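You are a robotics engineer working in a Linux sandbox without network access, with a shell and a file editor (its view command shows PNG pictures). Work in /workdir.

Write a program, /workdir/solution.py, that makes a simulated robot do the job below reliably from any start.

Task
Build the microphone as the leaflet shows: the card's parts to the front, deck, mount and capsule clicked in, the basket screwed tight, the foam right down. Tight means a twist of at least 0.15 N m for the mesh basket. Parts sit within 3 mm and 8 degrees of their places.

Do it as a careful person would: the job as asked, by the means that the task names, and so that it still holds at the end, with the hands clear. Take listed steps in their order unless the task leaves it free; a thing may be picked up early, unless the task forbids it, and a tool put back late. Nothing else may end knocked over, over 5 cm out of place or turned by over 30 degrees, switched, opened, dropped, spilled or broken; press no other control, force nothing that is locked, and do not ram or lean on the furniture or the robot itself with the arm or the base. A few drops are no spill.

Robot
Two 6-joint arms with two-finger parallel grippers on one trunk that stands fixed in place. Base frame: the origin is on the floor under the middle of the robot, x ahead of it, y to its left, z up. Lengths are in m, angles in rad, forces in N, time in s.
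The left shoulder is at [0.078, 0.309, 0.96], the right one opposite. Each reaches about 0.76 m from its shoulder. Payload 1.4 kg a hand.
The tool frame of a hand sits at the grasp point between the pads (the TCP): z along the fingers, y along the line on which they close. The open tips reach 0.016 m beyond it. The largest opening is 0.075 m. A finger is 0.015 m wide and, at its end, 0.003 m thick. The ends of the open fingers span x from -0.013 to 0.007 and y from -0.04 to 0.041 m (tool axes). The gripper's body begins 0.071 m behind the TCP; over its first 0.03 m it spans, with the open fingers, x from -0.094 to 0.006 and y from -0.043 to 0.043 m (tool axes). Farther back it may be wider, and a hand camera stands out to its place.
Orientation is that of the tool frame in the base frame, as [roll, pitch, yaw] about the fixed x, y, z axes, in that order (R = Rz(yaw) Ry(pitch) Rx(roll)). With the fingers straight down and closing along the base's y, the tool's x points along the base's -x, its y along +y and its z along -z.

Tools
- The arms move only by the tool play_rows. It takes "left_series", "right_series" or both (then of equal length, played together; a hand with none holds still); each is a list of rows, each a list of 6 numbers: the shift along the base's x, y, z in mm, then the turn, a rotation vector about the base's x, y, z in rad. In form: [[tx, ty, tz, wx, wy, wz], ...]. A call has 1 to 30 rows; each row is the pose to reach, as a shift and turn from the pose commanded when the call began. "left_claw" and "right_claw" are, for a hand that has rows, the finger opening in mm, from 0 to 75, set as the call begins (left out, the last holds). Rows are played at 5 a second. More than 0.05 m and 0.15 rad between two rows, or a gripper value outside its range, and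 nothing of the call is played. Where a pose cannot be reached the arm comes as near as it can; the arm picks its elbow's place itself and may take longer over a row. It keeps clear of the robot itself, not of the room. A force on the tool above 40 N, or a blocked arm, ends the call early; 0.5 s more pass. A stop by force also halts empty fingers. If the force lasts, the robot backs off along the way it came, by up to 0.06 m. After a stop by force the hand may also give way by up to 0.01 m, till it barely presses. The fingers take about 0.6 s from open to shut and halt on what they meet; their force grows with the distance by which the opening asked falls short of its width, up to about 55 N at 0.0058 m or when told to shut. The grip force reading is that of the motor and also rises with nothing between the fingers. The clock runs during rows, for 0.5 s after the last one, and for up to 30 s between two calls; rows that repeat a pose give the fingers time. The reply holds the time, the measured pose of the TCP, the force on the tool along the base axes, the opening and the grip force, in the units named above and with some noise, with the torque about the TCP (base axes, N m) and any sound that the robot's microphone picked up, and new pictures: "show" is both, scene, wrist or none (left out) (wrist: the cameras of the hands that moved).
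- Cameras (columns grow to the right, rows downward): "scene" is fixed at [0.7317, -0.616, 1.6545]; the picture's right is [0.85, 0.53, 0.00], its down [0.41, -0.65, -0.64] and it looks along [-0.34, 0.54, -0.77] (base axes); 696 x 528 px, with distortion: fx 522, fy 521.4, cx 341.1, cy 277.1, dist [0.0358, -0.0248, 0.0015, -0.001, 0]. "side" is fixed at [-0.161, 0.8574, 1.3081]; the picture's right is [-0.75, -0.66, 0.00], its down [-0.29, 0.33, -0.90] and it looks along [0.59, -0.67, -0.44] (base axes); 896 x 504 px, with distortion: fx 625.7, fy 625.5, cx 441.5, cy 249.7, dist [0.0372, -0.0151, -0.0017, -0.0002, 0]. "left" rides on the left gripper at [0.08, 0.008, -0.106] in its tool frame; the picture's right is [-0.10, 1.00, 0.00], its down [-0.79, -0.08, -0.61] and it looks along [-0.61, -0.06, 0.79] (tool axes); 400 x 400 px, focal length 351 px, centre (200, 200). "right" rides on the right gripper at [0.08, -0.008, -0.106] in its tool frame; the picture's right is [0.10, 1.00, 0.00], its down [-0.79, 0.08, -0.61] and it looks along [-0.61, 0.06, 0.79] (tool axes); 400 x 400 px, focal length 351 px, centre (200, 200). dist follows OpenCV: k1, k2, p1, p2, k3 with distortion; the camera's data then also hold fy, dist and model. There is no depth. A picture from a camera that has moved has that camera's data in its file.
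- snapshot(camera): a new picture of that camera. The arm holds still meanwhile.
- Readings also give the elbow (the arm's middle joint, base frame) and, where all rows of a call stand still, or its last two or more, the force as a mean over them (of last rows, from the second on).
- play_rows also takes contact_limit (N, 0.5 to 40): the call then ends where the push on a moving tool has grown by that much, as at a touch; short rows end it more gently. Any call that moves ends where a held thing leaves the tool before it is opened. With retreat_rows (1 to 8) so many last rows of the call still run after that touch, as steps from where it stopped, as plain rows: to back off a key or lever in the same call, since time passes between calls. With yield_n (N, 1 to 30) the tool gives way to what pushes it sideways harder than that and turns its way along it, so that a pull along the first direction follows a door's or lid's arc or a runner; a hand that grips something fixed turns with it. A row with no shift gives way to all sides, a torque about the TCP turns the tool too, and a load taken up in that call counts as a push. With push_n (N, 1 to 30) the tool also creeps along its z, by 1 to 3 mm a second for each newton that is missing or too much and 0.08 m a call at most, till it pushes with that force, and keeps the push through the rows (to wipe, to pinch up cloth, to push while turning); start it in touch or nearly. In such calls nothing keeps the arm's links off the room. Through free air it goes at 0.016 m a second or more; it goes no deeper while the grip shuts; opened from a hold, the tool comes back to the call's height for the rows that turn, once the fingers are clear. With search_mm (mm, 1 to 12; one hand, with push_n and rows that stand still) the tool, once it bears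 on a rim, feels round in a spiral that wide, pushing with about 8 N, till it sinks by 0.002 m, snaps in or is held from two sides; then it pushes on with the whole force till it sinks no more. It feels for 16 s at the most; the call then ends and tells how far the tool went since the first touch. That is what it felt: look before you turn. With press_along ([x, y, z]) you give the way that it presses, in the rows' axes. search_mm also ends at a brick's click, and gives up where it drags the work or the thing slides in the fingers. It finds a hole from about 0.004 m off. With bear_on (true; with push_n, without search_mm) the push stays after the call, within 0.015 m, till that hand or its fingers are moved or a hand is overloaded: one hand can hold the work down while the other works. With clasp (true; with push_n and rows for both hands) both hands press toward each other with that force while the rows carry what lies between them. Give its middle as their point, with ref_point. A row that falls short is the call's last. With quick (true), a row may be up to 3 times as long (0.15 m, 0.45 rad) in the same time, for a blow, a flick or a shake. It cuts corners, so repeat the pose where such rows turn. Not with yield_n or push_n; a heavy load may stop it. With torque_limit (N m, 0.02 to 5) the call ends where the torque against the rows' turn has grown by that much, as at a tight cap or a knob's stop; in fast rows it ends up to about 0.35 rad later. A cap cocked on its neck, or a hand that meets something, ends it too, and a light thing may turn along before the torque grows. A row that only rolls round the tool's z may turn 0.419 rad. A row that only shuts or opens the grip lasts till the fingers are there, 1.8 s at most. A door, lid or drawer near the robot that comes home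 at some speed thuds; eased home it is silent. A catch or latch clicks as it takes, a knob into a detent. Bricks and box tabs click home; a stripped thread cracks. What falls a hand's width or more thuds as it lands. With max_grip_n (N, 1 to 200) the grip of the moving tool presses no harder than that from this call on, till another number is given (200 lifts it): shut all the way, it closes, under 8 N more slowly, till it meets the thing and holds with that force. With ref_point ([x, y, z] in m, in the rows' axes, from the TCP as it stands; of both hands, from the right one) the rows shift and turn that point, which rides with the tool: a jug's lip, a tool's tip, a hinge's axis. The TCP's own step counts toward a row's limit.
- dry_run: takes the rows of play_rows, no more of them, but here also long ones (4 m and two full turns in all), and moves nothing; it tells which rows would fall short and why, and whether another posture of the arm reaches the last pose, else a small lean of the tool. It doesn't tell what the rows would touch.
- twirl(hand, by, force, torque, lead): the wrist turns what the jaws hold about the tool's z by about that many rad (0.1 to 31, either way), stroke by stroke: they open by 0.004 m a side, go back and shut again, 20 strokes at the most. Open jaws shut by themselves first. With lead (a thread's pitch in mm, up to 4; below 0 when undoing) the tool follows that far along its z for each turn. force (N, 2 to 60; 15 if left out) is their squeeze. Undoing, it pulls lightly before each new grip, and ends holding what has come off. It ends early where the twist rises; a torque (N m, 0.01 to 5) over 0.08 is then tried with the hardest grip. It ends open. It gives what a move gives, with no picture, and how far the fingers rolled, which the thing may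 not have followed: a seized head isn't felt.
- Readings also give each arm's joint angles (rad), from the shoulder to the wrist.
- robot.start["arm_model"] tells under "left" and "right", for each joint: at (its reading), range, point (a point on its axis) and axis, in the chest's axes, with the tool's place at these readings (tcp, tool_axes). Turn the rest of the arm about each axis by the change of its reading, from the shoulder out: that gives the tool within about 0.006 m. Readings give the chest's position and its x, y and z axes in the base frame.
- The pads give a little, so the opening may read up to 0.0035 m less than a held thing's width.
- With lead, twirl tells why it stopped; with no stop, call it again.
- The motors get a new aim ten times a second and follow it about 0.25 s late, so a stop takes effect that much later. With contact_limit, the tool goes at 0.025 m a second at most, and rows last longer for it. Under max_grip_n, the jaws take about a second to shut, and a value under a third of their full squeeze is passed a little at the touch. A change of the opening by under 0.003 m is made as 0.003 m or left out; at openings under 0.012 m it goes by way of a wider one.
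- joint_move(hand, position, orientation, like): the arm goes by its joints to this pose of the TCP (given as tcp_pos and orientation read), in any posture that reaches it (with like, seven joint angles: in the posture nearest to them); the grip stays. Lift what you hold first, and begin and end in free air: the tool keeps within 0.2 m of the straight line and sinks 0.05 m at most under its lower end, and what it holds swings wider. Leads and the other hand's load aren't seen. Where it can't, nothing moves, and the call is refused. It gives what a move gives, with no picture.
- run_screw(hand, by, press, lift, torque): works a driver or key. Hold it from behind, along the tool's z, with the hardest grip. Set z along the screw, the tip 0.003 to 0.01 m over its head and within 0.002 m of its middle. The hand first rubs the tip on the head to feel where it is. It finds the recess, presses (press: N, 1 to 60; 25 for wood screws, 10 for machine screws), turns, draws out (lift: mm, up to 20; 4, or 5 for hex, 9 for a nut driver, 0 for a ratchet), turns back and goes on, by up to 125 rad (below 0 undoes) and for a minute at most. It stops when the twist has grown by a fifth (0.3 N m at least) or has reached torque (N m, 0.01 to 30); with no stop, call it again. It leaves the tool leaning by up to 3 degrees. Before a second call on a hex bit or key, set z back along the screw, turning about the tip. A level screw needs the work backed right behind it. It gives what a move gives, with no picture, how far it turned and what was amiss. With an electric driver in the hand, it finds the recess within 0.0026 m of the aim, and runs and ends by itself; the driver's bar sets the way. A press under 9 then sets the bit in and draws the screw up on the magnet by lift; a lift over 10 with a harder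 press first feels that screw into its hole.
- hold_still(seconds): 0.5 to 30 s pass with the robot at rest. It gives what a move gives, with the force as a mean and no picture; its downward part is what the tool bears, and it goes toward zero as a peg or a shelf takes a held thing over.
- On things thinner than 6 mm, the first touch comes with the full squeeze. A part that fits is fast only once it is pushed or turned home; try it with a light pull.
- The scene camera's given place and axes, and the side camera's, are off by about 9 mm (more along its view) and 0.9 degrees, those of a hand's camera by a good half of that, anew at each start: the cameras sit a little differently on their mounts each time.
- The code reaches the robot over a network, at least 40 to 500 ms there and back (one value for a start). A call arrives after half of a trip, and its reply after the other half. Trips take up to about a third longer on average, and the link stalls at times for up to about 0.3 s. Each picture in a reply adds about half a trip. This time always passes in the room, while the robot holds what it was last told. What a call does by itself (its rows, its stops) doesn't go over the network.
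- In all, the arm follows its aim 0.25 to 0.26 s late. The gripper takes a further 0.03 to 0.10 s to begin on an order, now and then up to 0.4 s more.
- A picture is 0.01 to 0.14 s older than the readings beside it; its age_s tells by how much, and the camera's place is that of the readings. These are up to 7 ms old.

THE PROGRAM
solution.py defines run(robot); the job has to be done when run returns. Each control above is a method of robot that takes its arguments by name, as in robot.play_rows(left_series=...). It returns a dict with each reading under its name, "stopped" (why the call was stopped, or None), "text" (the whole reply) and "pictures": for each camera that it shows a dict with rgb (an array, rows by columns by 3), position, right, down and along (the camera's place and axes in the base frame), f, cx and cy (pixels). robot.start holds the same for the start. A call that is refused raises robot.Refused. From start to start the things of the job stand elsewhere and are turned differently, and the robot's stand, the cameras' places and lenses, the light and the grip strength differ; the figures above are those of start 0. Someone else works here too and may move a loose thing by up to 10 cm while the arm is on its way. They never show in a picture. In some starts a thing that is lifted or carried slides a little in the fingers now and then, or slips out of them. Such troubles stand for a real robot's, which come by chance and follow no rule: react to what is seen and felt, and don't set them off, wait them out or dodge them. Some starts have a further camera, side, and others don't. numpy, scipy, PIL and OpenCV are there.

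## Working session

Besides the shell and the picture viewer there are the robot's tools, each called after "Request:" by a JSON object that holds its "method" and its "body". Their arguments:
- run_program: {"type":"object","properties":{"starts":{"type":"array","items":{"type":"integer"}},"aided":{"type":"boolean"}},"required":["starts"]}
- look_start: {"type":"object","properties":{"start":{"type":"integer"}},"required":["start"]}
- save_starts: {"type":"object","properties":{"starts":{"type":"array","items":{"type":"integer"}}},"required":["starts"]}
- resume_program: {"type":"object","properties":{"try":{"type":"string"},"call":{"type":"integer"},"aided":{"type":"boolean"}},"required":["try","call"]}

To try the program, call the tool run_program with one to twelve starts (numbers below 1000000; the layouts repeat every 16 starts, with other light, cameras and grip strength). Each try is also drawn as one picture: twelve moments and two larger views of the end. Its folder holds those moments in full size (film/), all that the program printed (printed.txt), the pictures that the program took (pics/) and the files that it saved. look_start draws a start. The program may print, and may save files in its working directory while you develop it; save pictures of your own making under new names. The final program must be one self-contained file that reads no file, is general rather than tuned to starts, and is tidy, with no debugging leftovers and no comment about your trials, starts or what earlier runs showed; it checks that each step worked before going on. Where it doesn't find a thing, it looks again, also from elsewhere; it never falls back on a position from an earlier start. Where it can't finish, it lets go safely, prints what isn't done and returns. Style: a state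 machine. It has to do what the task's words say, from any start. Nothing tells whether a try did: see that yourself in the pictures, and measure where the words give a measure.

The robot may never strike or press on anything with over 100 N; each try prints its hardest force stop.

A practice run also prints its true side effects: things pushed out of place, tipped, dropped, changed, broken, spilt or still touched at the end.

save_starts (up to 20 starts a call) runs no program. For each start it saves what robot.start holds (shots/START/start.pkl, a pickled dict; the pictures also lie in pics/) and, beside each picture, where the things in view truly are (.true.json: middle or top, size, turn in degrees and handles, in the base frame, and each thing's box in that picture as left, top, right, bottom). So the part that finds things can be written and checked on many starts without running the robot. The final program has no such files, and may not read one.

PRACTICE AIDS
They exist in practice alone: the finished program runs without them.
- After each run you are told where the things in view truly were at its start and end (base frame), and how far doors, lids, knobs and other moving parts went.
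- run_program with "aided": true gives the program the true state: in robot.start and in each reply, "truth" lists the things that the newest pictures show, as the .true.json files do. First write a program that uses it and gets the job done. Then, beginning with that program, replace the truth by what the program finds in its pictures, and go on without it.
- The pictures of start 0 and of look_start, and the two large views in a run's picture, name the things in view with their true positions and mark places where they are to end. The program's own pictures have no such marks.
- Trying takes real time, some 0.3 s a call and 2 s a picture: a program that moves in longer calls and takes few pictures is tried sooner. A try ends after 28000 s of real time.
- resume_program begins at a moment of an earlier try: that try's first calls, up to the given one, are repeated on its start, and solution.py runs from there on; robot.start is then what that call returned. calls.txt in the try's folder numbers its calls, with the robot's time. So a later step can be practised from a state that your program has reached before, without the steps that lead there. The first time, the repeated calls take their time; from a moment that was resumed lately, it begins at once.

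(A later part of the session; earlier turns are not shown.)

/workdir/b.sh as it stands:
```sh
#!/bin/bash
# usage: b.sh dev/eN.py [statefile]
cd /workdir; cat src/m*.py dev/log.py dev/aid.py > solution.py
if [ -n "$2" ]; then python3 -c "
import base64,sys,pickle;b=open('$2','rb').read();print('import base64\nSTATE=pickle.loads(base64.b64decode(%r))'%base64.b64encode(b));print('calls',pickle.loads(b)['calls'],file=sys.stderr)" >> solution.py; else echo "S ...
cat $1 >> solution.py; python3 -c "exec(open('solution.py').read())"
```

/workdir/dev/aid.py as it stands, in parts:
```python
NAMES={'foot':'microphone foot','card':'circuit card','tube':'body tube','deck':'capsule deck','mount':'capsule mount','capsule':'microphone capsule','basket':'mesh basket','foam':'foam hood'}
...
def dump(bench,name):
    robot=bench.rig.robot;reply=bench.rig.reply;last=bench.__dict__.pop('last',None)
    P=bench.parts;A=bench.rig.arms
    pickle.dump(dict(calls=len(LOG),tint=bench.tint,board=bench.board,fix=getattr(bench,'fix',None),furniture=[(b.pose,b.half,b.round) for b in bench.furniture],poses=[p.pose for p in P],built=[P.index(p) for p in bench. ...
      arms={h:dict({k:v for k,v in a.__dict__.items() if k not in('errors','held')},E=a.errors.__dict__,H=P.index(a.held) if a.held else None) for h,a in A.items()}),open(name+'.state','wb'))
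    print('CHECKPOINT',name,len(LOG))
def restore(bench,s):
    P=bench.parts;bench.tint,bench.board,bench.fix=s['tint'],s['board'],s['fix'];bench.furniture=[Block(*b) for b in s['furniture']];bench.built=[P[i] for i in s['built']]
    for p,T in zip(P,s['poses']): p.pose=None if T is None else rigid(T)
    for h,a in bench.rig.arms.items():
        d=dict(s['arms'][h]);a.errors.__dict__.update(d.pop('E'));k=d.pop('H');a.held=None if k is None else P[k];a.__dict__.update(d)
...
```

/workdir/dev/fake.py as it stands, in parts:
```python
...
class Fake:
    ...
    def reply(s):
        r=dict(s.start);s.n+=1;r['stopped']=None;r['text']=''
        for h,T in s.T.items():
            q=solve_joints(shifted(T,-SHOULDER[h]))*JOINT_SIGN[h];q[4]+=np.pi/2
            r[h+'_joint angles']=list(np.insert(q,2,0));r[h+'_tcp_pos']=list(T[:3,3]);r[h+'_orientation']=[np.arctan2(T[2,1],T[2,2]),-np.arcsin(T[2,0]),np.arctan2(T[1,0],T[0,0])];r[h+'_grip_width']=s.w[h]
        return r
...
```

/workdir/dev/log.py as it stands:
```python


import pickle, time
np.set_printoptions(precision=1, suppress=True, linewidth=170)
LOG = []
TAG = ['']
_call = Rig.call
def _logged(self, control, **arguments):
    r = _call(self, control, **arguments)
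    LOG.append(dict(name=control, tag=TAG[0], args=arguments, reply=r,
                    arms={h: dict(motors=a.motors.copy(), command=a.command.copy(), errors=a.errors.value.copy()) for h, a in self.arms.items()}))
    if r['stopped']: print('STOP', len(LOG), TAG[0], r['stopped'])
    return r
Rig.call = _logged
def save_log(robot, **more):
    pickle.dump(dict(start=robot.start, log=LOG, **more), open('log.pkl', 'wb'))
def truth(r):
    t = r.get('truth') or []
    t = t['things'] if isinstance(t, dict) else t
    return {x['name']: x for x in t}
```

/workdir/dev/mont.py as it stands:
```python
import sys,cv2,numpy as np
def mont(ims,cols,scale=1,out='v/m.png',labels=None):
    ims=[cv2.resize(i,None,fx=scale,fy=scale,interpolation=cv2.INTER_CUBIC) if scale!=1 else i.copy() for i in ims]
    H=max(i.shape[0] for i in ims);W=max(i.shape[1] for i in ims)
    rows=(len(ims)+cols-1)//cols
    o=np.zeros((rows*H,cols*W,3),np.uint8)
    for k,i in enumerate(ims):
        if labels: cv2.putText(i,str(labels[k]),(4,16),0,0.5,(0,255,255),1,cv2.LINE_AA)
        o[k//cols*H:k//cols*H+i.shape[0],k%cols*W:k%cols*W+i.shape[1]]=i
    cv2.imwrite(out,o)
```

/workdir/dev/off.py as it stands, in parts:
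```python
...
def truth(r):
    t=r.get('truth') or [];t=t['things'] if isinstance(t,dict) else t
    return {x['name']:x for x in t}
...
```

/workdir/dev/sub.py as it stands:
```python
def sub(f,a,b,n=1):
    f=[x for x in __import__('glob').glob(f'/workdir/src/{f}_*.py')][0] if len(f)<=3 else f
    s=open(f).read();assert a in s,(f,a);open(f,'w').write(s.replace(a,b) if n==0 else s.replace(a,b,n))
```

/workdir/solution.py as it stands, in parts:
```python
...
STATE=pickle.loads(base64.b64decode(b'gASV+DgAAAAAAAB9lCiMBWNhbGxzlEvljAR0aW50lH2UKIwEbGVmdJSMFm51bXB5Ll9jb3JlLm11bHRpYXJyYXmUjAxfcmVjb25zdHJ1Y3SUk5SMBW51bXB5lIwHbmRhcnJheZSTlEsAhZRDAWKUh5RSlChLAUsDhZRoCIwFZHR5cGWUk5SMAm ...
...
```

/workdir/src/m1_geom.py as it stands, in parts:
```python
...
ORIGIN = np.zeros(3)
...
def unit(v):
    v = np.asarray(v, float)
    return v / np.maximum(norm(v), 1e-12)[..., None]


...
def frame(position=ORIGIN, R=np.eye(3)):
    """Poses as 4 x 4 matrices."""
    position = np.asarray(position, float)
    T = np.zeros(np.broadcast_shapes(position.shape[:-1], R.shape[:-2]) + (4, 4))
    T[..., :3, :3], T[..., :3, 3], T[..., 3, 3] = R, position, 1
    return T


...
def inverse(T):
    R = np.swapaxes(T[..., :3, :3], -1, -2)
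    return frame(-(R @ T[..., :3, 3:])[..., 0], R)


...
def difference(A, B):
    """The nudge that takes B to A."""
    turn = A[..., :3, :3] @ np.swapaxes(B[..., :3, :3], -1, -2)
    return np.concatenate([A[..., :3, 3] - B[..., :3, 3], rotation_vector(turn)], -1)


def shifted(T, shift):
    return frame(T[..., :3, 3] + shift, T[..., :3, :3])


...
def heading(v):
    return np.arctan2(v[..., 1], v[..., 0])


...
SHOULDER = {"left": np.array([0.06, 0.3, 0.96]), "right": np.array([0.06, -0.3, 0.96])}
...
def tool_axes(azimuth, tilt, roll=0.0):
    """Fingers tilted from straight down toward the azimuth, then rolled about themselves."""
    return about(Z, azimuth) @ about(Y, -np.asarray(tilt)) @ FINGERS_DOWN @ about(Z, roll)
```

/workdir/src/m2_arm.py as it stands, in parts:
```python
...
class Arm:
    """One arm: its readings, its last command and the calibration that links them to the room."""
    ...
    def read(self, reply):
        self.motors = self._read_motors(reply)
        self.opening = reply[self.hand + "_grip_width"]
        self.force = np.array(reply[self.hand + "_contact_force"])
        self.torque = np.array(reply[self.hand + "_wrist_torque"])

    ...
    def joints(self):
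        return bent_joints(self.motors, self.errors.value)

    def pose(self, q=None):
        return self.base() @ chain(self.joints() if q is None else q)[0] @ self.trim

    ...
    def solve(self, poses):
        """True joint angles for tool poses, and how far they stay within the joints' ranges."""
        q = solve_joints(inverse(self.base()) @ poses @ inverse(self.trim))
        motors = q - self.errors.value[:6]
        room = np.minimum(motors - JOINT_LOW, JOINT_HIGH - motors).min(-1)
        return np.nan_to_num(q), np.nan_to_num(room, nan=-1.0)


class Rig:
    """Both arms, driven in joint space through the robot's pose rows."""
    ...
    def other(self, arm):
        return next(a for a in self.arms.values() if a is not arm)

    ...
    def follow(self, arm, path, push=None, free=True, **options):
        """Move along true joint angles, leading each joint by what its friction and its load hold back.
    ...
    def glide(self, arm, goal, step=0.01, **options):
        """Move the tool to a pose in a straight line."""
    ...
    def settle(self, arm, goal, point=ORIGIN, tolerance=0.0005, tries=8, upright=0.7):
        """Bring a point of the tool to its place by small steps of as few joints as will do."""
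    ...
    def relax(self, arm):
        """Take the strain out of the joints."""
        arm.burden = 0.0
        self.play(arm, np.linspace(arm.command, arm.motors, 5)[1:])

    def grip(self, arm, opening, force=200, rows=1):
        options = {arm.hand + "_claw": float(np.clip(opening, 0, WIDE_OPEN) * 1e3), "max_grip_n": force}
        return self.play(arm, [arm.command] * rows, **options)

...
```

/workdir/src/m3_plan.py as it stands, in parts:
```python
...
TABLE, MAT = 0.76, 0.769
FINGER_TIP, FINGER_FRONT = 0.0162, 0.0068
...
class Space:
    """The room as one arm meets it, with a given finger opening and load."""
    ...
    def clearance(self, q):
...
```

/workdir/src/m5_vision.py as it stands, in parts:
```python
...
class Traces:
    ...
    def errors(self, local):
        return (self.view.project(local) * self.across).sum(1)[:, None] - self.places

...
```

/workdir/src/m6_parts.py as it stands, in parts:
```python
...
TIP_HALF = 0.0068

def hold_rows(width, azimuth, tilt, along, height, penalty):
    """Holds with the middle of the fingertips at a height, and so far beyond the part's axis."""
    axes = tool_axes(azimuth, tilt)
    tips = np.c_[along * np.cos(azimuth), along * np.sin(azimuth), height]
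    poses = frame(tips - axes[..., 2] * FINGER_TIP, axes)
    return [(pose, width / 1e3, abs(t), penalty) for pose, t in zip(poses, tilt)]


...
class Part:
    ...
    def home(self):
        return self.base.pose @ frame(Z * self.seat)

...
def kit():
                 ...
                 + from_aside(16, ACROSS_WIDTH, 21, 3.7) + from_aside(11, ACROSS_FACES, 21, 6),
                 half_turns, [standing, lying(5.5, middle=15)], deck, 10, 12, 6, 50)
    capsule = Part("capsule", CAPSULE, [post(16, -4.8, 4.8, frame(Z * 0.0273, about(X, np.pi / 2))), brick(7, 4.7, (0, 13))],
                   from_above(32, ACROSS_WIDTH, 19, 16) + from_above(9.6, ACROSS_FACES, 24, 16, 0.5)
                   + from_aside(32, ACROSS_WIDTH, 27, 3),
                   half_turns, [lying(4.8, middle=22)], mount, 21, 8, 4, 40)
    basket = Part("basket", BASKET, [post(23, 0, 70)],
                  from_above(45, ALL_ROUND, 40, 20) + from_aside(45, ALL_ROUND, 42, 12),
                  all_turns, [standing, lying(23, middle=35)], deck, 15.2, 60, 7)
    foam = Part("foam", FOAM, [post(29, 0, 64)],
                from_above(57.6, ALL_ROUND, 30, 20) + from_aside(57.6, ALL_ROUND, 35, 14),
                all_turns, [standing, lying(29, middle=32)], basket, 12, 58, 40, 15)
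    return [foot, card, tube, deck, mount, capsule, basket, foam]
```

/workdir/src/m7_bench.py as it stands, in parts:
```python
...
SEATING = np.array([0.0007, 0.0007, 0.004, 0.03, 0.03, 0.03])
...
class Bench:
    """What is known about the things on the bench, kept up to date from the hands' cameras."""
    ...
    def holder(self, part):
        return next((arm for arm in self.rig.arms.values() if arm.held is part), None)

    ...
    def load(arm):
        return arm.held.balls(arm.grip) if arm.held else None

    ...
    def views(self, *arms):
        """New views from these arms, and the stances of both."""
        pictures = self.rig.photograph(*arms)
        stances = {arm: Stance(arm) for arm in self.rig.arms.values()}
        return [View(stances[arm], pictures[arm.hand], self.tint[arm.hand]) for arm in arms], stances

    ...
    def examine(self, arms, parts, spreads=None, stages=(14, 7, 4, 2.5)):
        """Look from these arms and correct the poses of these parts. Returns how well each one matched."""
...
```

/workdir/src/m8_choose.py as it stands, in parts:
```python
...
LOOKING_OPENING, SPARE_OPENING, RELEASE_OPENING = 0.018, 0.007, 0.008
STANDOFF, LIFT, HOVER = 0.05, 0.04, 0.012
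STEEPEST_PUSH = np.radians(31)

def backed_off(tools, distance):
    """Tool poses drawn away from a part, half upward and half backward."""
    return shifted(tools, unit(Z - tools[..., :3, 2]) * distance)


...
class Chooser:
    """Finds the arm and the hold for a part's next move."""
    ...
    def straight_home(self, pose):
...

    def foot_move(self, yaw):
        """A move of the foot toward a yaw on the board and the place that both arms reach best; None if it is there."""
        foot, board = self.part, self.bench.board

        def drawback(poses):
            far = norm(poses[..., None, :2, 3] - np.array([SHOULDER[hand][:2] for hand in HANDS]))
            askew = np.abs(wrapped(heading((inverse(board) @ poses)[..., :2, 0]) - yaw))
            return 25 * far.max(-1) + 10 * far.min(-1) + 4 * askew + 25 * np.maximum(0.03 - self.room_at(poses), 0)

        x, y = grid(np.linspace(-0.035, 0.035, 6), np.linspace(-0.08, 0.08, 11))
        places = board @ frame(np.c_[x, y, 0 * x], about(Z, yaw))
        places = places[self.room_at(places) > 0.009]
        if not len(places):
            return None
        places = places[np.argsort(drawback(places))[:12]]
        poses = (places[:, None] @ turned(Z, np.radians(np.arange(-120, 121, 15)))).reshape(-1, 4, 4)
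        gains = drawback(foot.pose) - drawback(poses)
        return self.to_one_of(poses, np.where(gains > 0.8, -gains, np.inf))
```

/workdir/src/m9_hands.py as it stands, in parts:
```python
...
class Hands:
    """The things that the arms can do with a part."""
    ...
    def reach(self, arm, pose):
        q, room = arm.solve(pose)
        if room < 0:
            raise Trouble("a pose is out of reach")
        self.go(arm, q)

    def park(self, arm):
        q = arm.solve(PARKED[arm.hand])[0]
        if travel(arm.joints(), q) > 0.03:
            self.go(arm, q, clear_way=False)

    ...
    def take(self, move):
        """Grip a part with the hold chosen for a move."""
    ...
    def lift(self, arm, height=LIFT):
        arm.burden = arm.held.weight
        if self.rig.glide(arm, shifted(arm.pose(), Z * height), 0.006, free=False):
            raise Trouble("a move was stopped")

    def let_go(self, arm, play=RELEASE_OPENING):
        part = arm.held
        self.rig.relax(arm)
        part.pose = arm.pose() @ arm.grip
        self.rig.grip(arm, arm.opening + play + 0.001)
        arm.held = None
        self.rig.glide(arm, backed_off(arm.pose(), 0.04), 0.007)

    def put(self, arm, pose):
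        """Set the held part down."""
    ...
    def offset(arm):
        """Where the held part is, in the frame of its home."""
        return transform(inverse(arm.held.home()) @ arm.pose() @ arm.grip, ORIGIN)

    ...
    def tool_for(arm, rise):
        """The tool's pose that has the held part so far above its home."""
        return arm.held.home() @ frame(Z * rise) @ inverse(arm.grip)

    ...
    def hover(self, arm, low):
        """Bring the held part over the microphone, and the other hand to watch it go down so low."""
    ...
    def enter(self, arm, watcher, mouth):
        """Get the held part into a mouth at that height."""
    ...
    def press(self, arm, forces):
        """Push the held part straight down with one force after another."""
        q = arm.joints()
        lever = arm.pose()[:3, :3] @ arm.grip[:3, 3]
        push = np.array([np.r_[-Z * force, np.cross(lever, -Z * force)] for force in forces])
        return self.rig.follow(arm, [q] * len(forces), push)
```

```bash
cd /workdir; head -42 runs/016_start11/printed.txt | cut -c1-220; python3 - <<'E'
import cv2,glob,numpy as np,pickle
f=sorted(glob.glob('/workdir/runs/016_start11/ex*.jpg'));print([x[-8:-4] for x in f])
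d=pickle.load(open('/workdir/runs/016_start11/log.pkl','rb'))
ims=[]
for i,l in enumerate(d['log']):
    p=l['reply'].get('pictures')
    if p and i>=149:
        for h in p:
            ims.append(cv2.rotate((255*(p[h]['rgb'][...,::-1]/255.)**.6).astype(np.uint8),cv2.ROTATE_180)[80:])
    if l['reply'].get('heard'): print(i,l['reply']['heard'])
cv2.imwrite('/workdir/v/a.png',np.hstack([ims[0],ims[1],ims[-1]]))
E
```

```text
== mount left 29.999999999999996 0.016 True
seen (np.float64(0.9146341463414634), 82)
spare 0.018 settled 0.9263307175130919
width 0.0151 0.016
  look [-0.6  3.2 24.9] [ 0.5  0.2 -0. ] 0.61 0.60 0.92 0.92
CHECKPOINT mount_hover 14
  look [ 0.2 -1.1 14.9] [-0.5  0.  -0.7] 0.49 0.62 0.92 0.83
  look [-0.  -0.5 17.5] [ 0.3  0.7 -0.1] 0.55 0.66 0.91 0.88
  enter 12.0 0 [0.2 0.6 5.9]
  down 3:2.1(-0.1,-0.1) -0:2.1(-0.5,-0.0) -3:1.7(-0.5,-0.3)
  push 3N:1.1(-1.2,0.3) 6N:0.3(-0.9,0.8) 9N:-0.7(-0.9,1.1) 12N:-1.8(-0.5,1.7) 15N:-3.1(-0.6,3.2) 18N:-5.2(-0.7,4.4)snap relaxed [-1.2  0.7  0.4]
  seen [-0.1 -0.   2.2]
  TRUE mount [0. 0.] z [132. 161.] yaw -182.0 1 foot [0.463, -0.002, 0.833] 90.0 {}
  after [  0.3  -0.   -0.3  -6.9  -2.6 -12.3] 0.89 109
  TRUE mount [0. 0.] z [132. 161.] yaw -182.0 0 foot [0.463, -0.002, 0.833] 90.0 {}
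CHECKPOINT mount 42
== capsule left 29.999999999999996 0.032 True
seen (np.float64(0.9107142857142857), 112)
spare 0.018 settled 0.9437412869177394
width 0.0306 0.032
  look [ 3.   1.2 16.6] [-1.5  0.6 -0. ] 0.87 0.76 0.93 0.88 0.96
CHECKPOINT capsule_hover 59
  look [-0.2  0.4 10.8] [ 0.2  0.2 -0.6] 0.86 0.77 0.97 0.89 0.82
  enter 8.0 0 [1.6 1.6 7.1]
  enter 8.0 3 [0.9 2.2 7.3]
  enter 8.0 6 [0.8 2.4 6.3]
  look [ 0.4  1.1 10.7] [-0.1  0.6  0.1] 0.85 0.75 0.92 0.89 0.90
  look [ 0.2 -0.2 12.5] [-0.2  0.5 -0.3] 0.84 0.80 0.92 0.87 0.88
  enter 8.0 0 [0.5 0.2 1.9]
  down -1:1.3(-0.6,-0.2) -4:0.9(-0.8,-0.5)
  push 3N:0.6(-0.7,-0.1) 6N:-0.6(-0.6,0.3) 9N:-1.5(-0.6,0.7) 12N:-2.5(-0.6,1.2) 15N:-3.4(-0.7,1.8) 18N:-5.3(-0.7,3.6)snap relaxed [-0.5  0.6 -0.5]
  seen [ 0.1 -0.4 -0. ]
  TRUE capsule [0. 0.] z [153. 196.] yaw -182.0 0 foot [0.463, -0.002, 0.833] 90.0 {}
  after [  0.5  -0.3  -0.4 -12.   -9.   26.9] 0.92 182
  TRUE capsule [0. 0.] z [153. 196.] yaw -181.0 0 foot [0.463, -0.002, 0.833] 90.0 {}
CHECKPOINT capsule 100
== basket right 29.999999999999996 0.045 True
seen (np.float64(0.9463087248322147), 149)
spare 0.018 settled 0.703585307543494
width 0.0448 0.045
  look [ 2.1  0.6 71.2] [0.6 0.1 0.5] 0.91 0.00 1.00 0.81 0.65 0.92
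CHECKPOINT basket_hover 119
['0004', '0014', '0017', '0026', '0038', '0042', '0046', '0059', '0065', '0080', '0085', '0096', '0100', '0105', '0119', '0129', '0135', '0144', '0151']
35 snap
93 snap
183 pop
186 snap
```

View /workdir/v/a.png

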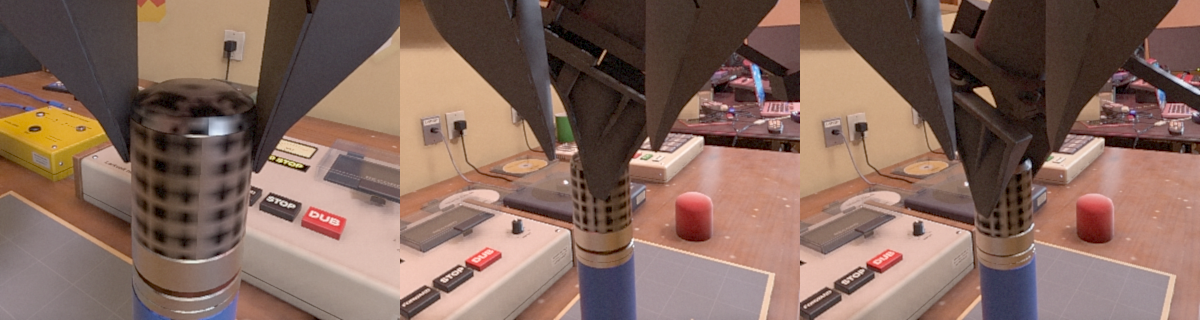

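```bash
cd /workdir; python3 - <<'E'
exec(open('dev/off.py').read())
np.set_printoptions(precision=2)
d=load('016_start11');s=pickle.load(open('runs/016_start11/basket_on.state','rb'))
a=Arm('right',d['start']);a.errors.__dict__.update(s['arms']['right']['E']);a.trim=s['arms']['right']['trim'];grip=s['arms']['right']['grip'];home=s['poses'][3]
for i in range(150,200):
    l=d['log'][i];r=l['reply'];a.read(r);T=inverse(home)@a.pose()@grip
    P=inverse(home)@a.pose()
    print(i,'claw' if 'right_claw' in l['args'] else len(l['args'].get('right_series',[])),r.get('heard',''),P[:3,3]*1e3,T[:2,2]*57.3,a.force,a.torque,'q',a.motors,r['right_grip_width'],r['right_gripper_force'],[x[:60] for x in r['text'].split('\n') if 'reach' in x])
E
```

```text
150 1  [-2.33  3.72 74.77] [ 0.27 -0.77] [1.  0.5 1.1] [ 0.03 -0.07 -0.01] q [0.64 0.54 1.24 0.81 0.05 0.14] 0.0448 21.2 []
151 claw  [-2.29  3.67 74.74] [ 0.25 -0.74] [2.  2.  1.5] [-0.02  0.03  0.04] q [0.64 0.54 1.24 0.81 0.05 0.14] 0.0452 13.1 []
152 8  [-0.23  4.53 73.45] [ 0.3  -0.57] [-2.5 -1.1  4.2] [-0.01 -0.17  0.05] q [0.68 0.6  1.15 0.92 0.27 0.53] 0.0452 13.0 []
153 7  [ 0.42  4.4  73.48] [ 0.22 -0.44] [0.9 1.5 6.5] [-0.07  0.02  0.  ] q [0.7  0.64 1.07 1.01 0.35 0.69] 0.0452 12.8 []
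154 0  [ 0.53  4.72 73.66] [ 0.22 -0.45] [0.3 0.5 6.2] [-0.09  0.01  0.  ] q [0.7  0.64 1.07 1.01 0.35 0.69] 0.0452 12.8 []
155 4  [ 1.04  4.7  74.59] [ 0.19 -0.28] [0.  0.  1.2] [-0.05 -0.01  0.  ] q [0.7  0.64 1.07 1.01 0.35 0.69] 0.0452 13.1 []
156 claw  [ 4.08  3.89 75.19] [-0.43 -0.01] [1.2 1.9 0.9] [0.06 0.   0.01] q [0.7  0.64 1.07 0.99 0.34 0.69] 0.0581 0.1 []
157 22  [-4.36 -0.52 74.54] [ 1.11 -1.01] [-1.  -0.2 -0.9] [-0.03  0.03 -0.03] q [ 0.53  0.83  0.72  1.35 -0.51 -1.04] 0.0581 0.1 []
158 claw  [-4.05 -1.67 74.79] [ 0.98 -0.8 ] [-5.6 -2.1  0.5] [-0.01 -0.04 -0.06] q [ 0.52  0.83  0.72  1.34 -0.51 -1.04] 0.0448 11.0 []
159 8  [-3.95  0.71 73.51] [ 0.7  -0.83] [-1.  -0.2  3.4] [ 0.06 -0.1   0.05] q [ 0.55  0.64  1.08  0.99 -0.37 -0.61] 0.0448 10.9 []
160 7  [-3.34  1.88 72.88] [ 0.5  -0.93] [-0.6  0.4  4.5] [-0.03 -0.08  0.02] q [ 0.59  0.56  1.22  0.83 -0.16 -0.2 ] 0.0448 10.5 []
161 8  [-1.6   3.25 72.5 ] [ 0.26 -0.62] [-1.4 -0.3  4.3] [-0.04 -0.11  0.05] q [0.64 0.54 1.24 0.81 0.08 0.18] 0.0448 10.7 []
162 7  [ 0.28  3.8  72.54] [ 0.33 -0.35] [5.2 4.9 8.2] [-0.13  0.06  0.02] q [0.69 0.61 1.13 0.94 0.3  0.58] 0.0448 10.3 []
163 7  [ 0.78  3.75 72.41] [ 0.25 -0.33] [3.2 2.2 6. ] [-0.12  0.05  0.06] q [0.7  0.64 1.08 1.   0.35 0.69] 0.0448 10.4 []
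164 0  [ 1.12  3.95 72.58] [ 0.23 -0.32] [1.2 1.  5.9] [-0.1   0.01  0.05] q [0.7  0.64 1.08 1.   0.35 0.69] 0.0448 10.3 []
165 4  [ 0.92  3.33 73.44] [ 0.2  -0.12] [1.1 1.3 1.3] [-0.06  0.06  0.02] q [0.7  0.64 1.08 1.   0.35 0.69] 0.0448 10.3 []
166 claw  [ 1.19  3.59 73.43] [ 0.19 -0.13] [1.9 1.9 1.8] [-0.03  0.    0.02] q [0.7  0.64 1.08 1.   0.35 0.69] 0.058 0.0 []
167 22  [-4.24 -0.34 73.63] [ 0.82 -1.26] [-7.7 -3.6 -3.3] [ 0.   -0.06  0.01] q [ 0.52  0.83  0.73  1.34 -0.52 -1.04] 0.058 0.1 []
168 claw  [-3.94 -1.31 73.79] [ 0.78 -1.  ] [-3.4 -1.6 -0.5] [0.03 0.01 0.  ] q [ 0.52  0.83  0.73  1.33 -0.52 -1.04] 0.0439 14.3 []
169 8  [-3.89  1.01 72.53] [ 0.66 -0.86] [0.8 0.6 4.9] [ 0.06 -0.12  0.05] q [ 0.55  0.64  1.08  0.99 -0.37 -0.61] 0.0439 14.2 []
170 7  [-3.19  2.56 72.2 ] [ 0.45 -0.68] [-0.9  0.4  4.1] [-0.02 -0.12  0.05] q [ 0.59  0.55  1.23  0.82 -0.15 -0.2 ] 0.0439 14.6 []
171 8  [-1.69  3.44 72.07] [ 0.49 -0.82] [0.9 1.6 5.7] [-0.02 -0.07  0.06] q [0.64 0.55 1.23 0.82 0.08 0.18] 0.0439 14.1 []
172 7  [-0.07  4.04 72.18] [ 0.36 -0.51] [1.3 1.4 6.7] [-0.16  0.02  0.09] q [0.69 0.61 1.13 0.94 0.3  0.58] 0.0439 14.0 []
173 7  [ 0.42  3.86 71.9 ] [ 0.25 -0.39] [1.8 2.6 5.1] [-0.15  0.04  0.04] q [0.7  0.64 1.08 0.99 0.34 0.68] 0.0439 15.0 []
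174 0  [ 0.42  3.86 71.9 ] [ 0.25 -0.39] [1.2 0.4 5.2] [-0.14  0.01  0.02] q [0.7  0.64 1.08 0.99 0.34 0.68] 0.0439 13.8 []
175 4  [ 0.    3.07 72.91] [ 0.21 -0.18] [3.1 2.2 3.6] [-0.1   0.12 -0.01] q [0.7  0.63 1.08 0.99 0.35 0.68] 0.0439 14.1 []
176 claw  [ 0.37  3.29 72.98] [ 0.19 -0.17] [ 0.5  0.  -0.3] [0.02 0.01 0.  ] q [0.7  0.63 1.08 0.99 0.35 0.68] 0.058 0.0 []
177 22  [-4.07 -1.09 73.99] [ 0.84 -0.97] [-2.2 -1.  -1.7] [-0.01 -0.04  0.01] q [ 0.52  0.83  0.72  1.34 -0.52 -1.05] 0.058 0.0 []
178 claw  [-4.08 -1.07 74.09] [ 0.82 -0.94] [-0.4  0.   0.5] [ 0.    0.06 -0.01] q [ 0.52  0.83  0.72  1.34 -0.52 -1.05] 0.0446 10.3 []
179 8  [-4.68  0.81 72.56] [ 0.85 -1.02] [0.1 0.3 4.9] [ 0.03 -0.07  0.04] q [ 0.55  0.64  1.07  1.   -0.37 -0.61] 0.0446 10.0 []
180 7  [-3.26  3.11 72.24] [ 0.26 -0.87] [-1.9 -1.5  3.2] [ 0.   -0.05  0.04] q [ 0.59  0.55  1.23  0.82 -0.16 -0.2 ] 0.0446 9.7 []
181 8  [-1.39  4.53 71.68] [ 0.37 -0.9 ] [0.9 0.6 4.8] [0.03 0.01 0.03] q [0.64 0.55 1.24 0.81 0.08 0.18] 0.0445 9.4 []
182 7  [-0.23  3.78 69.47] [ 0.38 -0.61] [0.3 1.  4. ] [-0.07  0.04  0.  ] q [0.69 0.61 1.14 0.94 0.3  0.58] 0.0437 16.0 []
183 7 pop [ 0.43  4.24 69.36] [ 0.22 -0.41] [0.6 0.4 5.3] [-0.1   0.04 -0.01] q [0.7  0.64 1.09 0.99 0.35 0.69] 0.0437 15.8 []
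184 0  [ 0.43  4.24 69.36] [ 0.22 -0.41] [1.6 0.4 5.4] [-0.08  0.04  0.01] q [0.7  0.64 1.09 0.99 0.35 0.69] 0.0437 15.8 []
185 4  [ 0.62  4.15 70.24] [ 0.17 -0.25] [-0.6 -0.1  0.1] [-0.05  0.04  0.01] q [0.7  0.63 1.09 0.99 0.35 0.69] 0.0437 16.1 []
186 claw snap [ 0.42  3.95 70.26] [ 0.19 -0.25] [0.8 0.4 0.3] [-0.06  0.07  0.01] q [0.7  0.63 1.09 0.99 0.35 0.69] 0.0578 0.0 []
187 22  [-5.23 -1.27 69.97] [ 0.9  -0.98] [-2.8 -2.1 -1.7] [ 0.01 -0.05  0.02] q [ 0.52  0.82  0.76  1.32 -0.52 -1.05] 0.0578 0.1 []
188 claw  [-5.18 -1.21 70.19] [ 0.9  -0.98] [-4.9 -0.7 -0.1] [ 0.04 -0.03 -0.01] q [ 0.52  0.82  0.76  1.32 -0.52 -1.05] 0.0448 11.0 []
189 8  [-4.85  1.61 68.58] [ 0.97 -1.18] [-2.5 -1.2  3.5] [ 0.05 -0.07 -0.01] q [ 0.55  0.64  1.09  0.99 -0.37 -0.61] 0.0446 10.8 []
190 7  [-4.35  3.19 67.92] [ 0.63 -0.97] [1.7 0.8 5.3] [-0.05 -0.02  0.02] q [ 0.59  0.55  1.25  0.81 -0.16 -0.2 ] 0.0446 10.2 []
191 8  [-2.21  4.54 67.6 ] [ 0.61 -1.01] [1.5 1.4 5.9] [-0.04 -0.05  0.05] q [0.64 0.55 1.25 0.8  0.08 0.18] 0.0446 9.9 []
192 7  [ 0.43  4.84 65.73] [ 0.52 -0.86] [1.  0.7 4.3] [-0.06  0.04  0.08] q [0.69 0.61 1.14 0.93 0.3  0.58] 0.0439 14.5 []
193 7  [ 0.13  3.97 65.45] [ 0.39 -0.78] [5.4 4.8 9.4] [-0.06  0.08  0.01] q [0.7  0.64 1.09 0.98 0.35 0.69] 0.0439 15.1 []
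194 0  [ 0.13  3.97 65.54] [ 0.39 -0.77] [5.8 5.9 9.8] [-0.12  0.1   0.01] q [0.7  0.64 1.09 0.98 0.35 0.69] 0.0439 14.8 []
195 4  [ 0.1   3.32 66.54] [ 0.31 -0.56] [1.3 1.4 2. ] [-0.01  0.01  0.  ] q [0.7  0.64 1.09 0.98 0.35 0.69] 0.0439 14.8 []
196 claw  [ 0.1   3.32 66.54] [ 0.31 -0.56] [ 1.1  1.1 -0.1] [0.01 0.03 0.02] q [0.7  0.64 1.09 0.98 0.35 0.69] 0.058 0.0 []
197 22  [-3.54 -2.26 65.54] [ 1.  -1.1] [7.2 3.5 3. ] [0.01 0.03 0.01] q [ 0.52  0.83  0.76  1.31 -0.51 -1.04] 0.058 0.0 []
198 claw  [-4.   -1.14 65.56] [ 1.02 -1.3 ] [10.7  4.7  6.8] [-0.12  0.02  0.02] q [ 0.52  0.83  0.76  1.31 -0.52 -1.04] 0.0448 10.8 []
199 8  [-4.44  0.46 63.88] [ 0.75 -0.92] [1.2 1.1 4.2] [ 0.01 -0.04  0.01] q [ 0.55  0.64  1.11  0.96 -0.37 -0.61] 0.0448 10.2 []
```

```bash
cd /workdir; python3 - <<'E'
exec(open('dev/off.py').read())
d=load('016_start11');ims=[]
for i in (150,154,164,174,184,194,204,214,224):
    l=d['log'][i];r=l['reply'];T=truth(r)
    print(i,[(n.split()[-1],T[n]['centre'][:2],T[n]['foot_top_z'][0],T[n]['yaw'],T[n]['tilt']) for n in ('body tube','capsule deck','capsule mount','microphone capsule','mesh basket') if n in T])
    if i in(174,184,194,224): ims.append(cv2.rotate((255*(r['pictures']['left']['rgb'][...,::-1]/255.)**.6).astype(np.uint8),cv2.ROTATE_180)[270:370,160:250])
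print(d['log'][183]['reply']['text'][-400:])
mont(ims,4,3.5,'v/a.png')
E
```

```text
150 [('tube', [0.463, -0.002], 0.817, -179.0, 0), ('deck', [0.464, -0.002], 0.891, 87.0, 0), ('mount', [0.464, -0.002], 0.901, -92.0, 0), ('capsule', [0.464, -0.002], 0.922, -91.0, 0), ('basket', [0.464, -0.002], 0.91, -90.0, 0)]
154 [('tube', [0.463, -0.002], 0.817, -179.0, 0), ('deck', [0.464, -0.002], 0.891, 87.0, 0), ('mount', [0.463, -0.002], 0.901, -92.0, 0), ('capsule', [0.463, -0.002], 0.922, -91.0, 0), ('basket', [0.463, -0.002], 0.91, -121.0, 0)]
164 [('tube', [0.463, -0.002], 0.817, -179.0, 0), ('deck', [0.463, -0.002], 0.891, 87.0, 0), ('mount', [0.463, -0.002], 0.901, -92.0, 0), ('capsule', [0.463, -0.002], 0.922, -92.0, 0), ('basket', [0.463, -0.002], 0.91, 141.0, 0)]
174 [('tube', [0.463, -0.002], 0.817, -179.0, 0), ('deck', [0.463, -0.002], 0.891, 87.0, 0), ('mount', [0.463, -0.002], 0.901, -92.0, 0), ('capsule', [0.463, -0.002], 0.922, -92.0, 0), ('basket', [0.463, -0.002], 0.91, 44.0, 0)]
184 [('tube', [0.463, -0.002], 0.817, -179.0, 0), ('deck', [0.463, -0.003], 0.891, 86.0, 0), ('mount', [0.463, -0.003], 0.901, -94.0, 0), ('capsule', [0.463, -0.003], 0.922, -93.0, 0), ('basket', [0.463, -0.003], 0.909, -47.0, 0)]
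194 [('tube', [0.463, -0.002], 0.817, -179.0, 0), ('deck', [0.463, -0.003], 0.891, 86.0, 0), ('mount', [0.463, -0.003], 0.901, -94.0, 0), ('capsule', [0.463, -0.003], 0.922, -93.0, 0), ('basket', [0.463, -0.003], 0.909, -138.0, 0)]
204 [('tube', [0.463, -0.002], 0.817, -179.0, 0), ('deck', [0.463, -0.003], 0.891, 86.0, 0), ('mount', [0.463, -0.003], 0.901, -94.0, 0), ('capsule', [0.463, -0.003], 0.922, -93.0, 0), ('basket', [0.463, -0.003], 0.909, 127.0, 0)]
214 [('tube', [0.463, -0.002], 0.817, -179.0, 0), ('deck', [0.463, -0.003], 0.891, 85.0, 0), ('mount', [0.463, -0.003], 0.901, -94.0, 0), ('capsule', [0.463, -0.003], 0.922, -93.0, 0), ('basket', [0.463, -0.003], 0.908, 30.0, 0)]
224 [('tube', [0.463, -0.002], 0.817, -180.0, 0), ('deck', [0.463, -0.003], 0.891, 85.0, 0), ('mount', [0.463, -0.003], 0.901, -94.0, 0), ('capsule', [0.463, -0.003], 0.922, -93.0, 0), ('basket', [0.463, -0.003], 0.908, -68.0, 0)]
ce: [0.6, 0.4, 5.3]
right_wrist_torque: [-0.1, 0.04, -0.01]
right_grip_width: 0.0437
right_gripper_force: 15.8
right_joint angles: [0.698, 0.635, 0.0, 1.093, 0.986, 1.918, 0.686]
right_elbow: [0.1949, -0.1869, 1.1721]
right joints allow a turn about the tool's z of: [1.396, -0.524]
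chest position: [0.0001, 0.0, 0.96]
chest axes: [[1.0, 0.0, 0.0001], [0.0, 1.0, 0.0], [-0.0001, 0.0, 1.0]]
heard: pop
```

View /workdir/v/a.png

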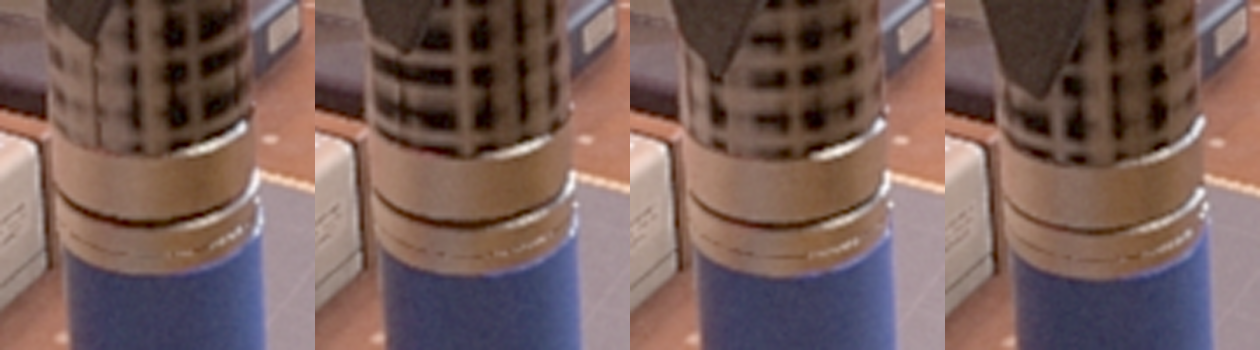

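```bash
cd /workdir
cat > dev/t18.py <<'E'
exec(open('dev/off.py').read())
class R: pass
r=R();r.start=pickle.load(open('shots/0/start.pkl','rb'));rig=Rig(r);arm=rig.arms['right']
np.set_printoptions(precision=2)
for x in (.37,.42,.47,.5):
  for tilt in (5,10,15,20,25,30):
    P=np.array([x,0,MAT+.141]);A=heading(P-SHOULDER['right'])+np.linspace(-2.2,2.2,89);t=np.full(89,np.radians(tilt))
    H=np.array([h[0] for h in hold_rows(45,A,t,.01*np.tan(t-.3),.042+TIP_HALF*np.sin(t),0)]);q,room=arm.solve(frame(P)@H);ok=room>.1
    if ok.any(): print(x,tilt,'range',np.ptp(A[ok]).round(2),'ptp q',np.ptp(q[ok],axis=0),'in 2 rad',np.ptp(q[24:65],axis=0) if ok[24:65].all() else '')
E
python3 dev/t18.py
```

```text
0.37 10 range 1.3 ptp q [0.03 0.   0.01 0.04 0.21 1.26] in 2 rad 
0.37 15 range 2.2 ptp q [0.02 0.07 0.11 0.19 0.47 2.19] in 2 rad [0.02 0.06 0.09 0.16 0.44 1.99]
0.37 20 range 2.4 ptp q [0.09 0.14 0.23 0.32 0.66 2.45] in 2 rad [0.08 0.1  0.16 0.23 0.6  2.03]
0.37 25 range 2.5 ptp q [0.16 0.22 0.34 0.45 0.85 2.61] in 2 rad [0.15 0.14 0.22 0.3  0.76 2.06]
0.37 30 range 2.6 ptp q [0.23 0.3  0.47 0.6  1.03 2.79] in 2 rad [0.21 0.18 0.27 0.37 0.93 2.09]
0.42 15 range 1.1 ptp q [0.01 0.03 0.05 0.06 0.27 1.08] in 2 rad 
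0.42 20 range 1.9 ptp q [0.07 0.12 0.2  0.24 0.58 1.92] in 2 rad 
0.42 25 range 2.2 ptp q [0.14 0.2  0.35 0.4  0.8  2.27] in 2 rad [0.13 0.17 0.28 0.33 0.76 2.05]
0.42 30 range 2.3 ptp q [0.21 0.27 0.46 0.53 0.99 2.42] in 2 rad [0.19 0.2  0.34 0.4  0.92 2.07]
0.47 20 range 0.7 ptp q [0.03 0.03 0.06 0.05 0.24 0.69] in 2 rad 
0.47 25 range 1.6 ptp q [0.11 0.16 0.3  0.28 0.65 1.61] in 2 rad 
0.47 30 range 1.9 ptp q [0.17 0.25 0.45 0.44 0.89 1.94] in 2 rad 
0.5 25 range 0.5 ptp q [0.04 0.03 0.05 0.04 0.22 0.49] in 2 rad 
0.5 30 range 1.4 ptp q [0.13 0.17 0.32 0.28 0.71 1.39] in 2 rad 
```

```bash
cd /workdir; python3 - <<'E'
exec(open('dev/sub.py').read())
sub('m8','''    def foot_move(self, yaw):''','''    def screwing_stroke(self):
        """The arm and the tool poses, relative to the part, for the longest clockwise stroke round it."""
        part, best = self.part, (0.5, None, None)
        for arm, tilt in itertools.product(self.arms, np.radians(np.arange(15, 41, 5))):
            azimuths = heading(part.pose[:3, 3] - SHOULDER[arm.hand]) + np.arange(12, -13, -1) * STROKE_STEP
            tilts = np.full(len(azimuths), tilt)
            holds = frame(ORIGIN, part.pose[:3, :3].T) @ hold_poses(azimuths, tilts, 0.013 * np.tan(tilts - 0.2), 0.027)
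            q, room = arm.solve(part.pose @ holds)
            usable = (room > 0.1) & (Space(arm, self.blocks, opening=part.widths[0] + STROKE_OPENING).clearance(q) > 0.01)
            run = max((list(run) for good, run in itertools.groupby(range(len(q)), usable.__getitem__) if good),
                      key=len, default=[])
            best = max(best, (len(run) * STROKE_STEP - 1.3 * tilt + 0.6, arm, holds[run]), key=lambda option: option[0])
        return best[1:]

    def foot_move(self, yaw):''')
sub('m8','STEEPEST_PUSH =','STROKE_STEP, STROKE_OPENING = 0.1, 0.014\nSTEEPEST_PUSH =')
sub('m6','''def hold_rows(width, azimuth, tilt, along, height, penalty):
    """Holds with the middle of the fingertips at a height, and so far beyond the part's axis."""
    axes = tool_axes(azimuth, tilt)
    tips = np.c_[along * np.cos(azimuth), along * np.sin(azimuth), height]
    poses = frame(tips - axes[..., 2] * FINGER_TIP, axes)
    return [(pose, width / 1e3, abs(t), penalty) for pose, t in zip(poses, tilt)]
''','''def hold_poses(azimuth, tilt, along, height):
    """Tool poses with the middle of the fingertips at a height, and so far beyond the part's axis."""
    axes = tool_axes(azimuth, tilt)
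    tips = np.stack(np.broadcast_arrays(along * np.cos(azimuth), along * np.sin(azimuth), height), -1)
    return frame(tips - axes[..., 2] * FINGER_TIP, axes)


def hold_rows(width, azimuth, tilt, along, height, penalty):
    return [(pose, width / 1e3, abs(t), penalty) for pose, t in zip(hold_poses(azimuth, tilt, along, height), tilt)]
''')
sub('m9','''        self.rig.glide(arm, backed_off(arm.pose(), 0.04), 0.007)

''','''        self.withdraw(arm)

    def withdraw(self, arm, distance=0.04):
        """Draw the open fingers away from what lies between them."""
        pose = arm.pose()
        for way in (Z - pose[:3, 2], Z - 3 * pose[:3, 2], -pose[:3, 2], Z):
            if arm.solve(shifted(pose, unit(way) * distance))[1] > 0:
                return self.rig.glide(arm, shifted(pose, unit(way) * distance), 0.007)

''')
sub('m6','deck, 15.2, 60, 7)','deck, 16, 59, 7)')
E
cat > dev/e9.py <<'E'


def sound(rig): return rig.reply.get('heard') or ''
def yaws(bench,arm):
    bench.views(arm);T=truth(bench.rig.reply)
    return ' '.join(f"{k[0]}{T[NAMES[k]]['yaw']:.0f}" for k in ('foot','tube','deck','basket') if NAMES[k] in T)+f" z{T[NAMES['basket']]['foot_top_z'][0]-.769:.3f}"
def run(robot):
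    rig=Rig(robot);bench=Bench(rig);hands=Hands(bench);foot=bench.foot
    try:
        restore(bench,STATE);part=bench.parts[6];arm=bench.holder(part)
        if arm:
            rig.grip(arm,.06);arm.held=None;part.pose=shifted(part.home(),Z*.001);bench.built.append(part);hands.withdraw(arm)
        arm,holds=Chooser(bench,part).screwing_stroke();print(arm.hand,len(holds),np.degrees(np.arccos(-holds[0,2,2])))
        hands.park(rig.other(arm));mid=len(holds)//2
        rig.grip(arm,.045+LOOKING_OPENING);hands.reach(arm,backed_off(part.pose@holds[mid],STANDOFF))
        print(bench.examine([arm],[part,bench.parts[2],bench.parts[3]],{part:SEATING}),difference(part.pose,part.home())*1e3)
        tools=frame(part.pose[:3,3],part.home()[:3,:3])@holds;path=arm.solve(tools)[0];axis=part.pose[:3,3]
        rig.glide(arm,tools[mid]);k=mid;total=0;tight=0
        for stroke in range(6):
            rig.grip(arm,.045+STROKE_OPENING);rig.follow(arm,path[k::-1]);rig.settle(arm,tools[0],tolerance=.0012,tries=2);rig.grip(arm,0,25);k=0;out=[]
            while k<len(tools)-1:
                n=min(k+2,len(tools)-1);P=tools[k+1:n+1];lever=axis-P[:,:3,3]
                st=rig.follow(arm,path[k+1:n+1],np.c_[np.tile(-Z*3,(n-k,1)),np.cross(lever,-Z*3)]);total+=(n-k)*.1;k=n
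                e=difference(arm.pose(),tools[k]);out.append(f'{total:.1f}:s{e[5]*1e3:.0f},t{arm.torque[2]*100:.0f},z{e[2]*1e3:.1f}{sound(rig)}{st or ""}')
                if e[5]>.015: out.append('['+yaws(bench,arm)+']');tight+=1
                if st or e[5]>.07 or tight>6 or 'crack' in sound(rig): break
            print(' ',' '.join(out),yaws(bench,arm));rig.relax(arm)
            if st or e[5]>.07 or tight>6: break
        rig.grip(arm,.06);print(sound(rig));rig.follow(arm,np.linspace(arm.joints(),path[mid],12));hands.withdraw(arm);print(yaws(bench,arm));dump(bench,'tight')
        part=bench.parts[7];plan=Chooser(bench,part).straight_home(part.pose);arm=plan.arm;print('==',part.name,arm.hand,np.degrees(plan.tilt),plan.width,plan.through)
        hands.park(rig.other(arm));hands.take(plan);hands.lift(arm);watcher=hands.hover(arm,0);dump(bench,'foam_hover');hands.enter(arm,watcher,part.entry)
        for r in np.arange(.05,-.012,-.006):
            rig.glide(arm,hands.tool_for(arm,r),.004,free=False);bench.views(watcher);T=truth(rig.reply)['foam hood'];o=hands.offset(arm)*1e3;print(f"{r*1e3:.0f}:{o[2]:.1f} true {T['foot_top_z'][0]*1e3-769:.0f} f{arm.force[2]:.0f}",sound(rig))
            if o[2]-r*1e3>9: break
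        for f in (3,6,9,12,15):
            hands.press(arm,[f-1.5,f]);s=sound(rig);bench.views(watcher);T=truth(rig.reply)['foam hood'];print(f"{f}N:{hands.offset(arm)[2]*1e3:.1f} true {T['foot_top_z'][0]*1e3-769:.0f}",s)
        hands.let_go(arm);bench.built.append(part);bench.views(arm,watcher);print(truth(rig.reply)['foam hood'])
        for arm in rig.arms.values(): hands.park(arm)
    finally:
        save_log(robot)
E
./b.sh dev/e9.py runs/016_start11/screwed.state
```

```text
calls 229
```

Request:
{"method": "resume_program", "body": {"try": "016_start11", "call": 458, "aided": true}}

```text
start 11: the program crashed; ended at 1026 s after 0 calls; force stops 0; side effects: mic basket is still touched; picture: runs/017_start11/film.png
truly, at the start (base frame, m): microphone foot middle [0.502, 0.03, 0.833], turned 75.0 degrees; circuit card middle [0.399, 0.077, 0.774], turned 40.0 degrees; body tube middle [0.556, 0.185, 0.809], turned -117.0 degrees; foam hood middle [0.485, -0.305, 0.792], turned -172.0 degrees; capsule deck middle [0.482, 0.263, 0.78], turned 173.0 degrees; capsule mount middle [0.415, 0.265, 0.783], turned -90.0 degrees; microphone capsule middle [0.415, -0.085, 0.794], turned -90.0 degrees; mesh basket middle [0.505, -0.09, 0.804], turned -90.0 degrees; microphone kit board middle [0.46, 0.045, 0.779], turned -90.0 degrees; cassette deck rewind button middle [0.645, 0.135, 0.826], slid to -0.0 (shut 0.0, open 0.002); cassette deck play button middle [0.645, 0.095, 0.826], slid to -0.0 (shut 0.0, open 0.002); cassette deck power switch middle [0.659, 0.21, 0.835], turned to 0.0 degrees (shut 0.0, open 50.0); cassette deck forward button middle [0.645, 0.055, 0.826], slid to -0.0 (shut 0.0, open 0.002); disc writer verify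 button middle [0.63, -0.353, 0.802], slid to -0.0 (shut 0.0, open 0.002); drum sampler erase button middle [0.635, -0.525, 0.807], slid to -0.0 (shut 0.0, open 0.002); cassette deck stop button middle [0.645, 0.015, 0.826], slid to -0.0 (shut 0.0, open 0.002)
truly, at the end (base frame, m): microphone foot middle [0.463, -0.002, 0.833], turned 89.0 degrees; body tube middle [0.463, -0.002, 0.857], turned -180.0 degrees; foam hood middle [0.485, -0.305, 0.792], turned -172.0 degrees; capsule deck middle [0.463, -0.003, 0.902], turned 85.0 degrees; capsule mount middle [0.463, -0.003, 0.916], turned -94.0 degrees; microphone capsule middle [0.463, -0.003, 0.944], turned -93.0 degrees; mesh basket middle [0.463, -0.003, 0.943], turned -68.0 degrees; microphone kit board middle [0.46, 0.045, 0.779], turned -90.0 degrees; cassette deck dub button middle [0.645, -0.025, 0.826], slid to -0.0 (shut 0.0, open 0.002); cassette deck stop button middle [0.645, 0.015, 0.826], slid to -0.0 (shut 0.0, open 0.002); cassette deck forward button middle [0.645, 0.055, 0.826], slid to -0.0 (shut 0.0, open 0.002); cassette deck play button middle [0.645, 0.095, 0.826], slid to -0.0 (shut 0.0, open 0.002); cassette deck input knob middle [0.66, -0.095, 0.831], turned to 162.0 degrees (shut 0.0, open 270.0); cassette deck rewind button middle [0.645, 0.135, 0.826], slid to -0.0 (shut 0.0, open 0.002); cassette deck middle [0.715, 0.055, 0.794], turned -90.0 degrees; cassette deck power switch middle [0.659, 0.21, 0.835], turned to 0.0 degrees (shut 0.0, open 50.0)
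truly, parts that move: cassette deck rewind button slides from 0 (shut) to 2 (open) mm: -0 at the start, -0 to -0 on the way, -0 at the end; cassette deck play button slides from 0 (shut) to 2 (open) mm: -0 at the start, -0 to -0 on the way, -0 at the end; cassette deck power switch turns from 0 (shut) to 50 (open) degrees: 0 at the start, 0 to 0 on the way, 0 at the end; cassette deck forward button slides from 0 (shut) to 2 (open) mm: -0 at the start, -0 to -0 on the way, -0 at the end; disc writer verify button slides from 0 (shut) to 2 (open) mm: -0 at the start, -0 to -0 on the way, -0 at the end; drum sampler erase button slides from 0 (shut) to 2 (open) mm: -0 at the start, -0 to -0 on the way, -0 at the end; cassette deck stop button slides from 0 (shut) to 2 (open) mm: -0 at the start, -0 to -0 on the way, -0 at the end; cassette deck dub button slides from 0 (shut) to 2 (open) mm: -0 at the start, -0 to -0 on the way, -0 at the end
Traceback (most recent call last):
  File "solution.py", line 1647, in run
    rig=Rig(robot);bench=Bench(rig);hands=Hands(bench);foot=bench.foot
  File "solution.py", line 266, in __init__
    self.arms = {hand: Arm(hand, robot.start) for hand in HANDS}
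                       ~~~^^^^^^^^^^^^^^^^^^^
  File "solution.py", line 210, in __init__
    picture = reply["pictures"][hand]
              ~~~~~~~~~~~~~~~~~^^^^^^
KeyError: 'left'
```

```bash
cd /workdir; cat >> dev/aid.py <<'E'
_arm_init=Arm.__init__
def _init(self,hand,reply):
    _arm_init(self,hand,reply if hand in (reply.get('pictures') or {}) else dict(reply,pictures={hand:dict(position=ORIGIN,right=X,down=Y,along=Z)}))
Arm.__init__=_init
E
./b.sh dev/e9.py runs/016_start11/screwed.state
```

```text
calls 229
```

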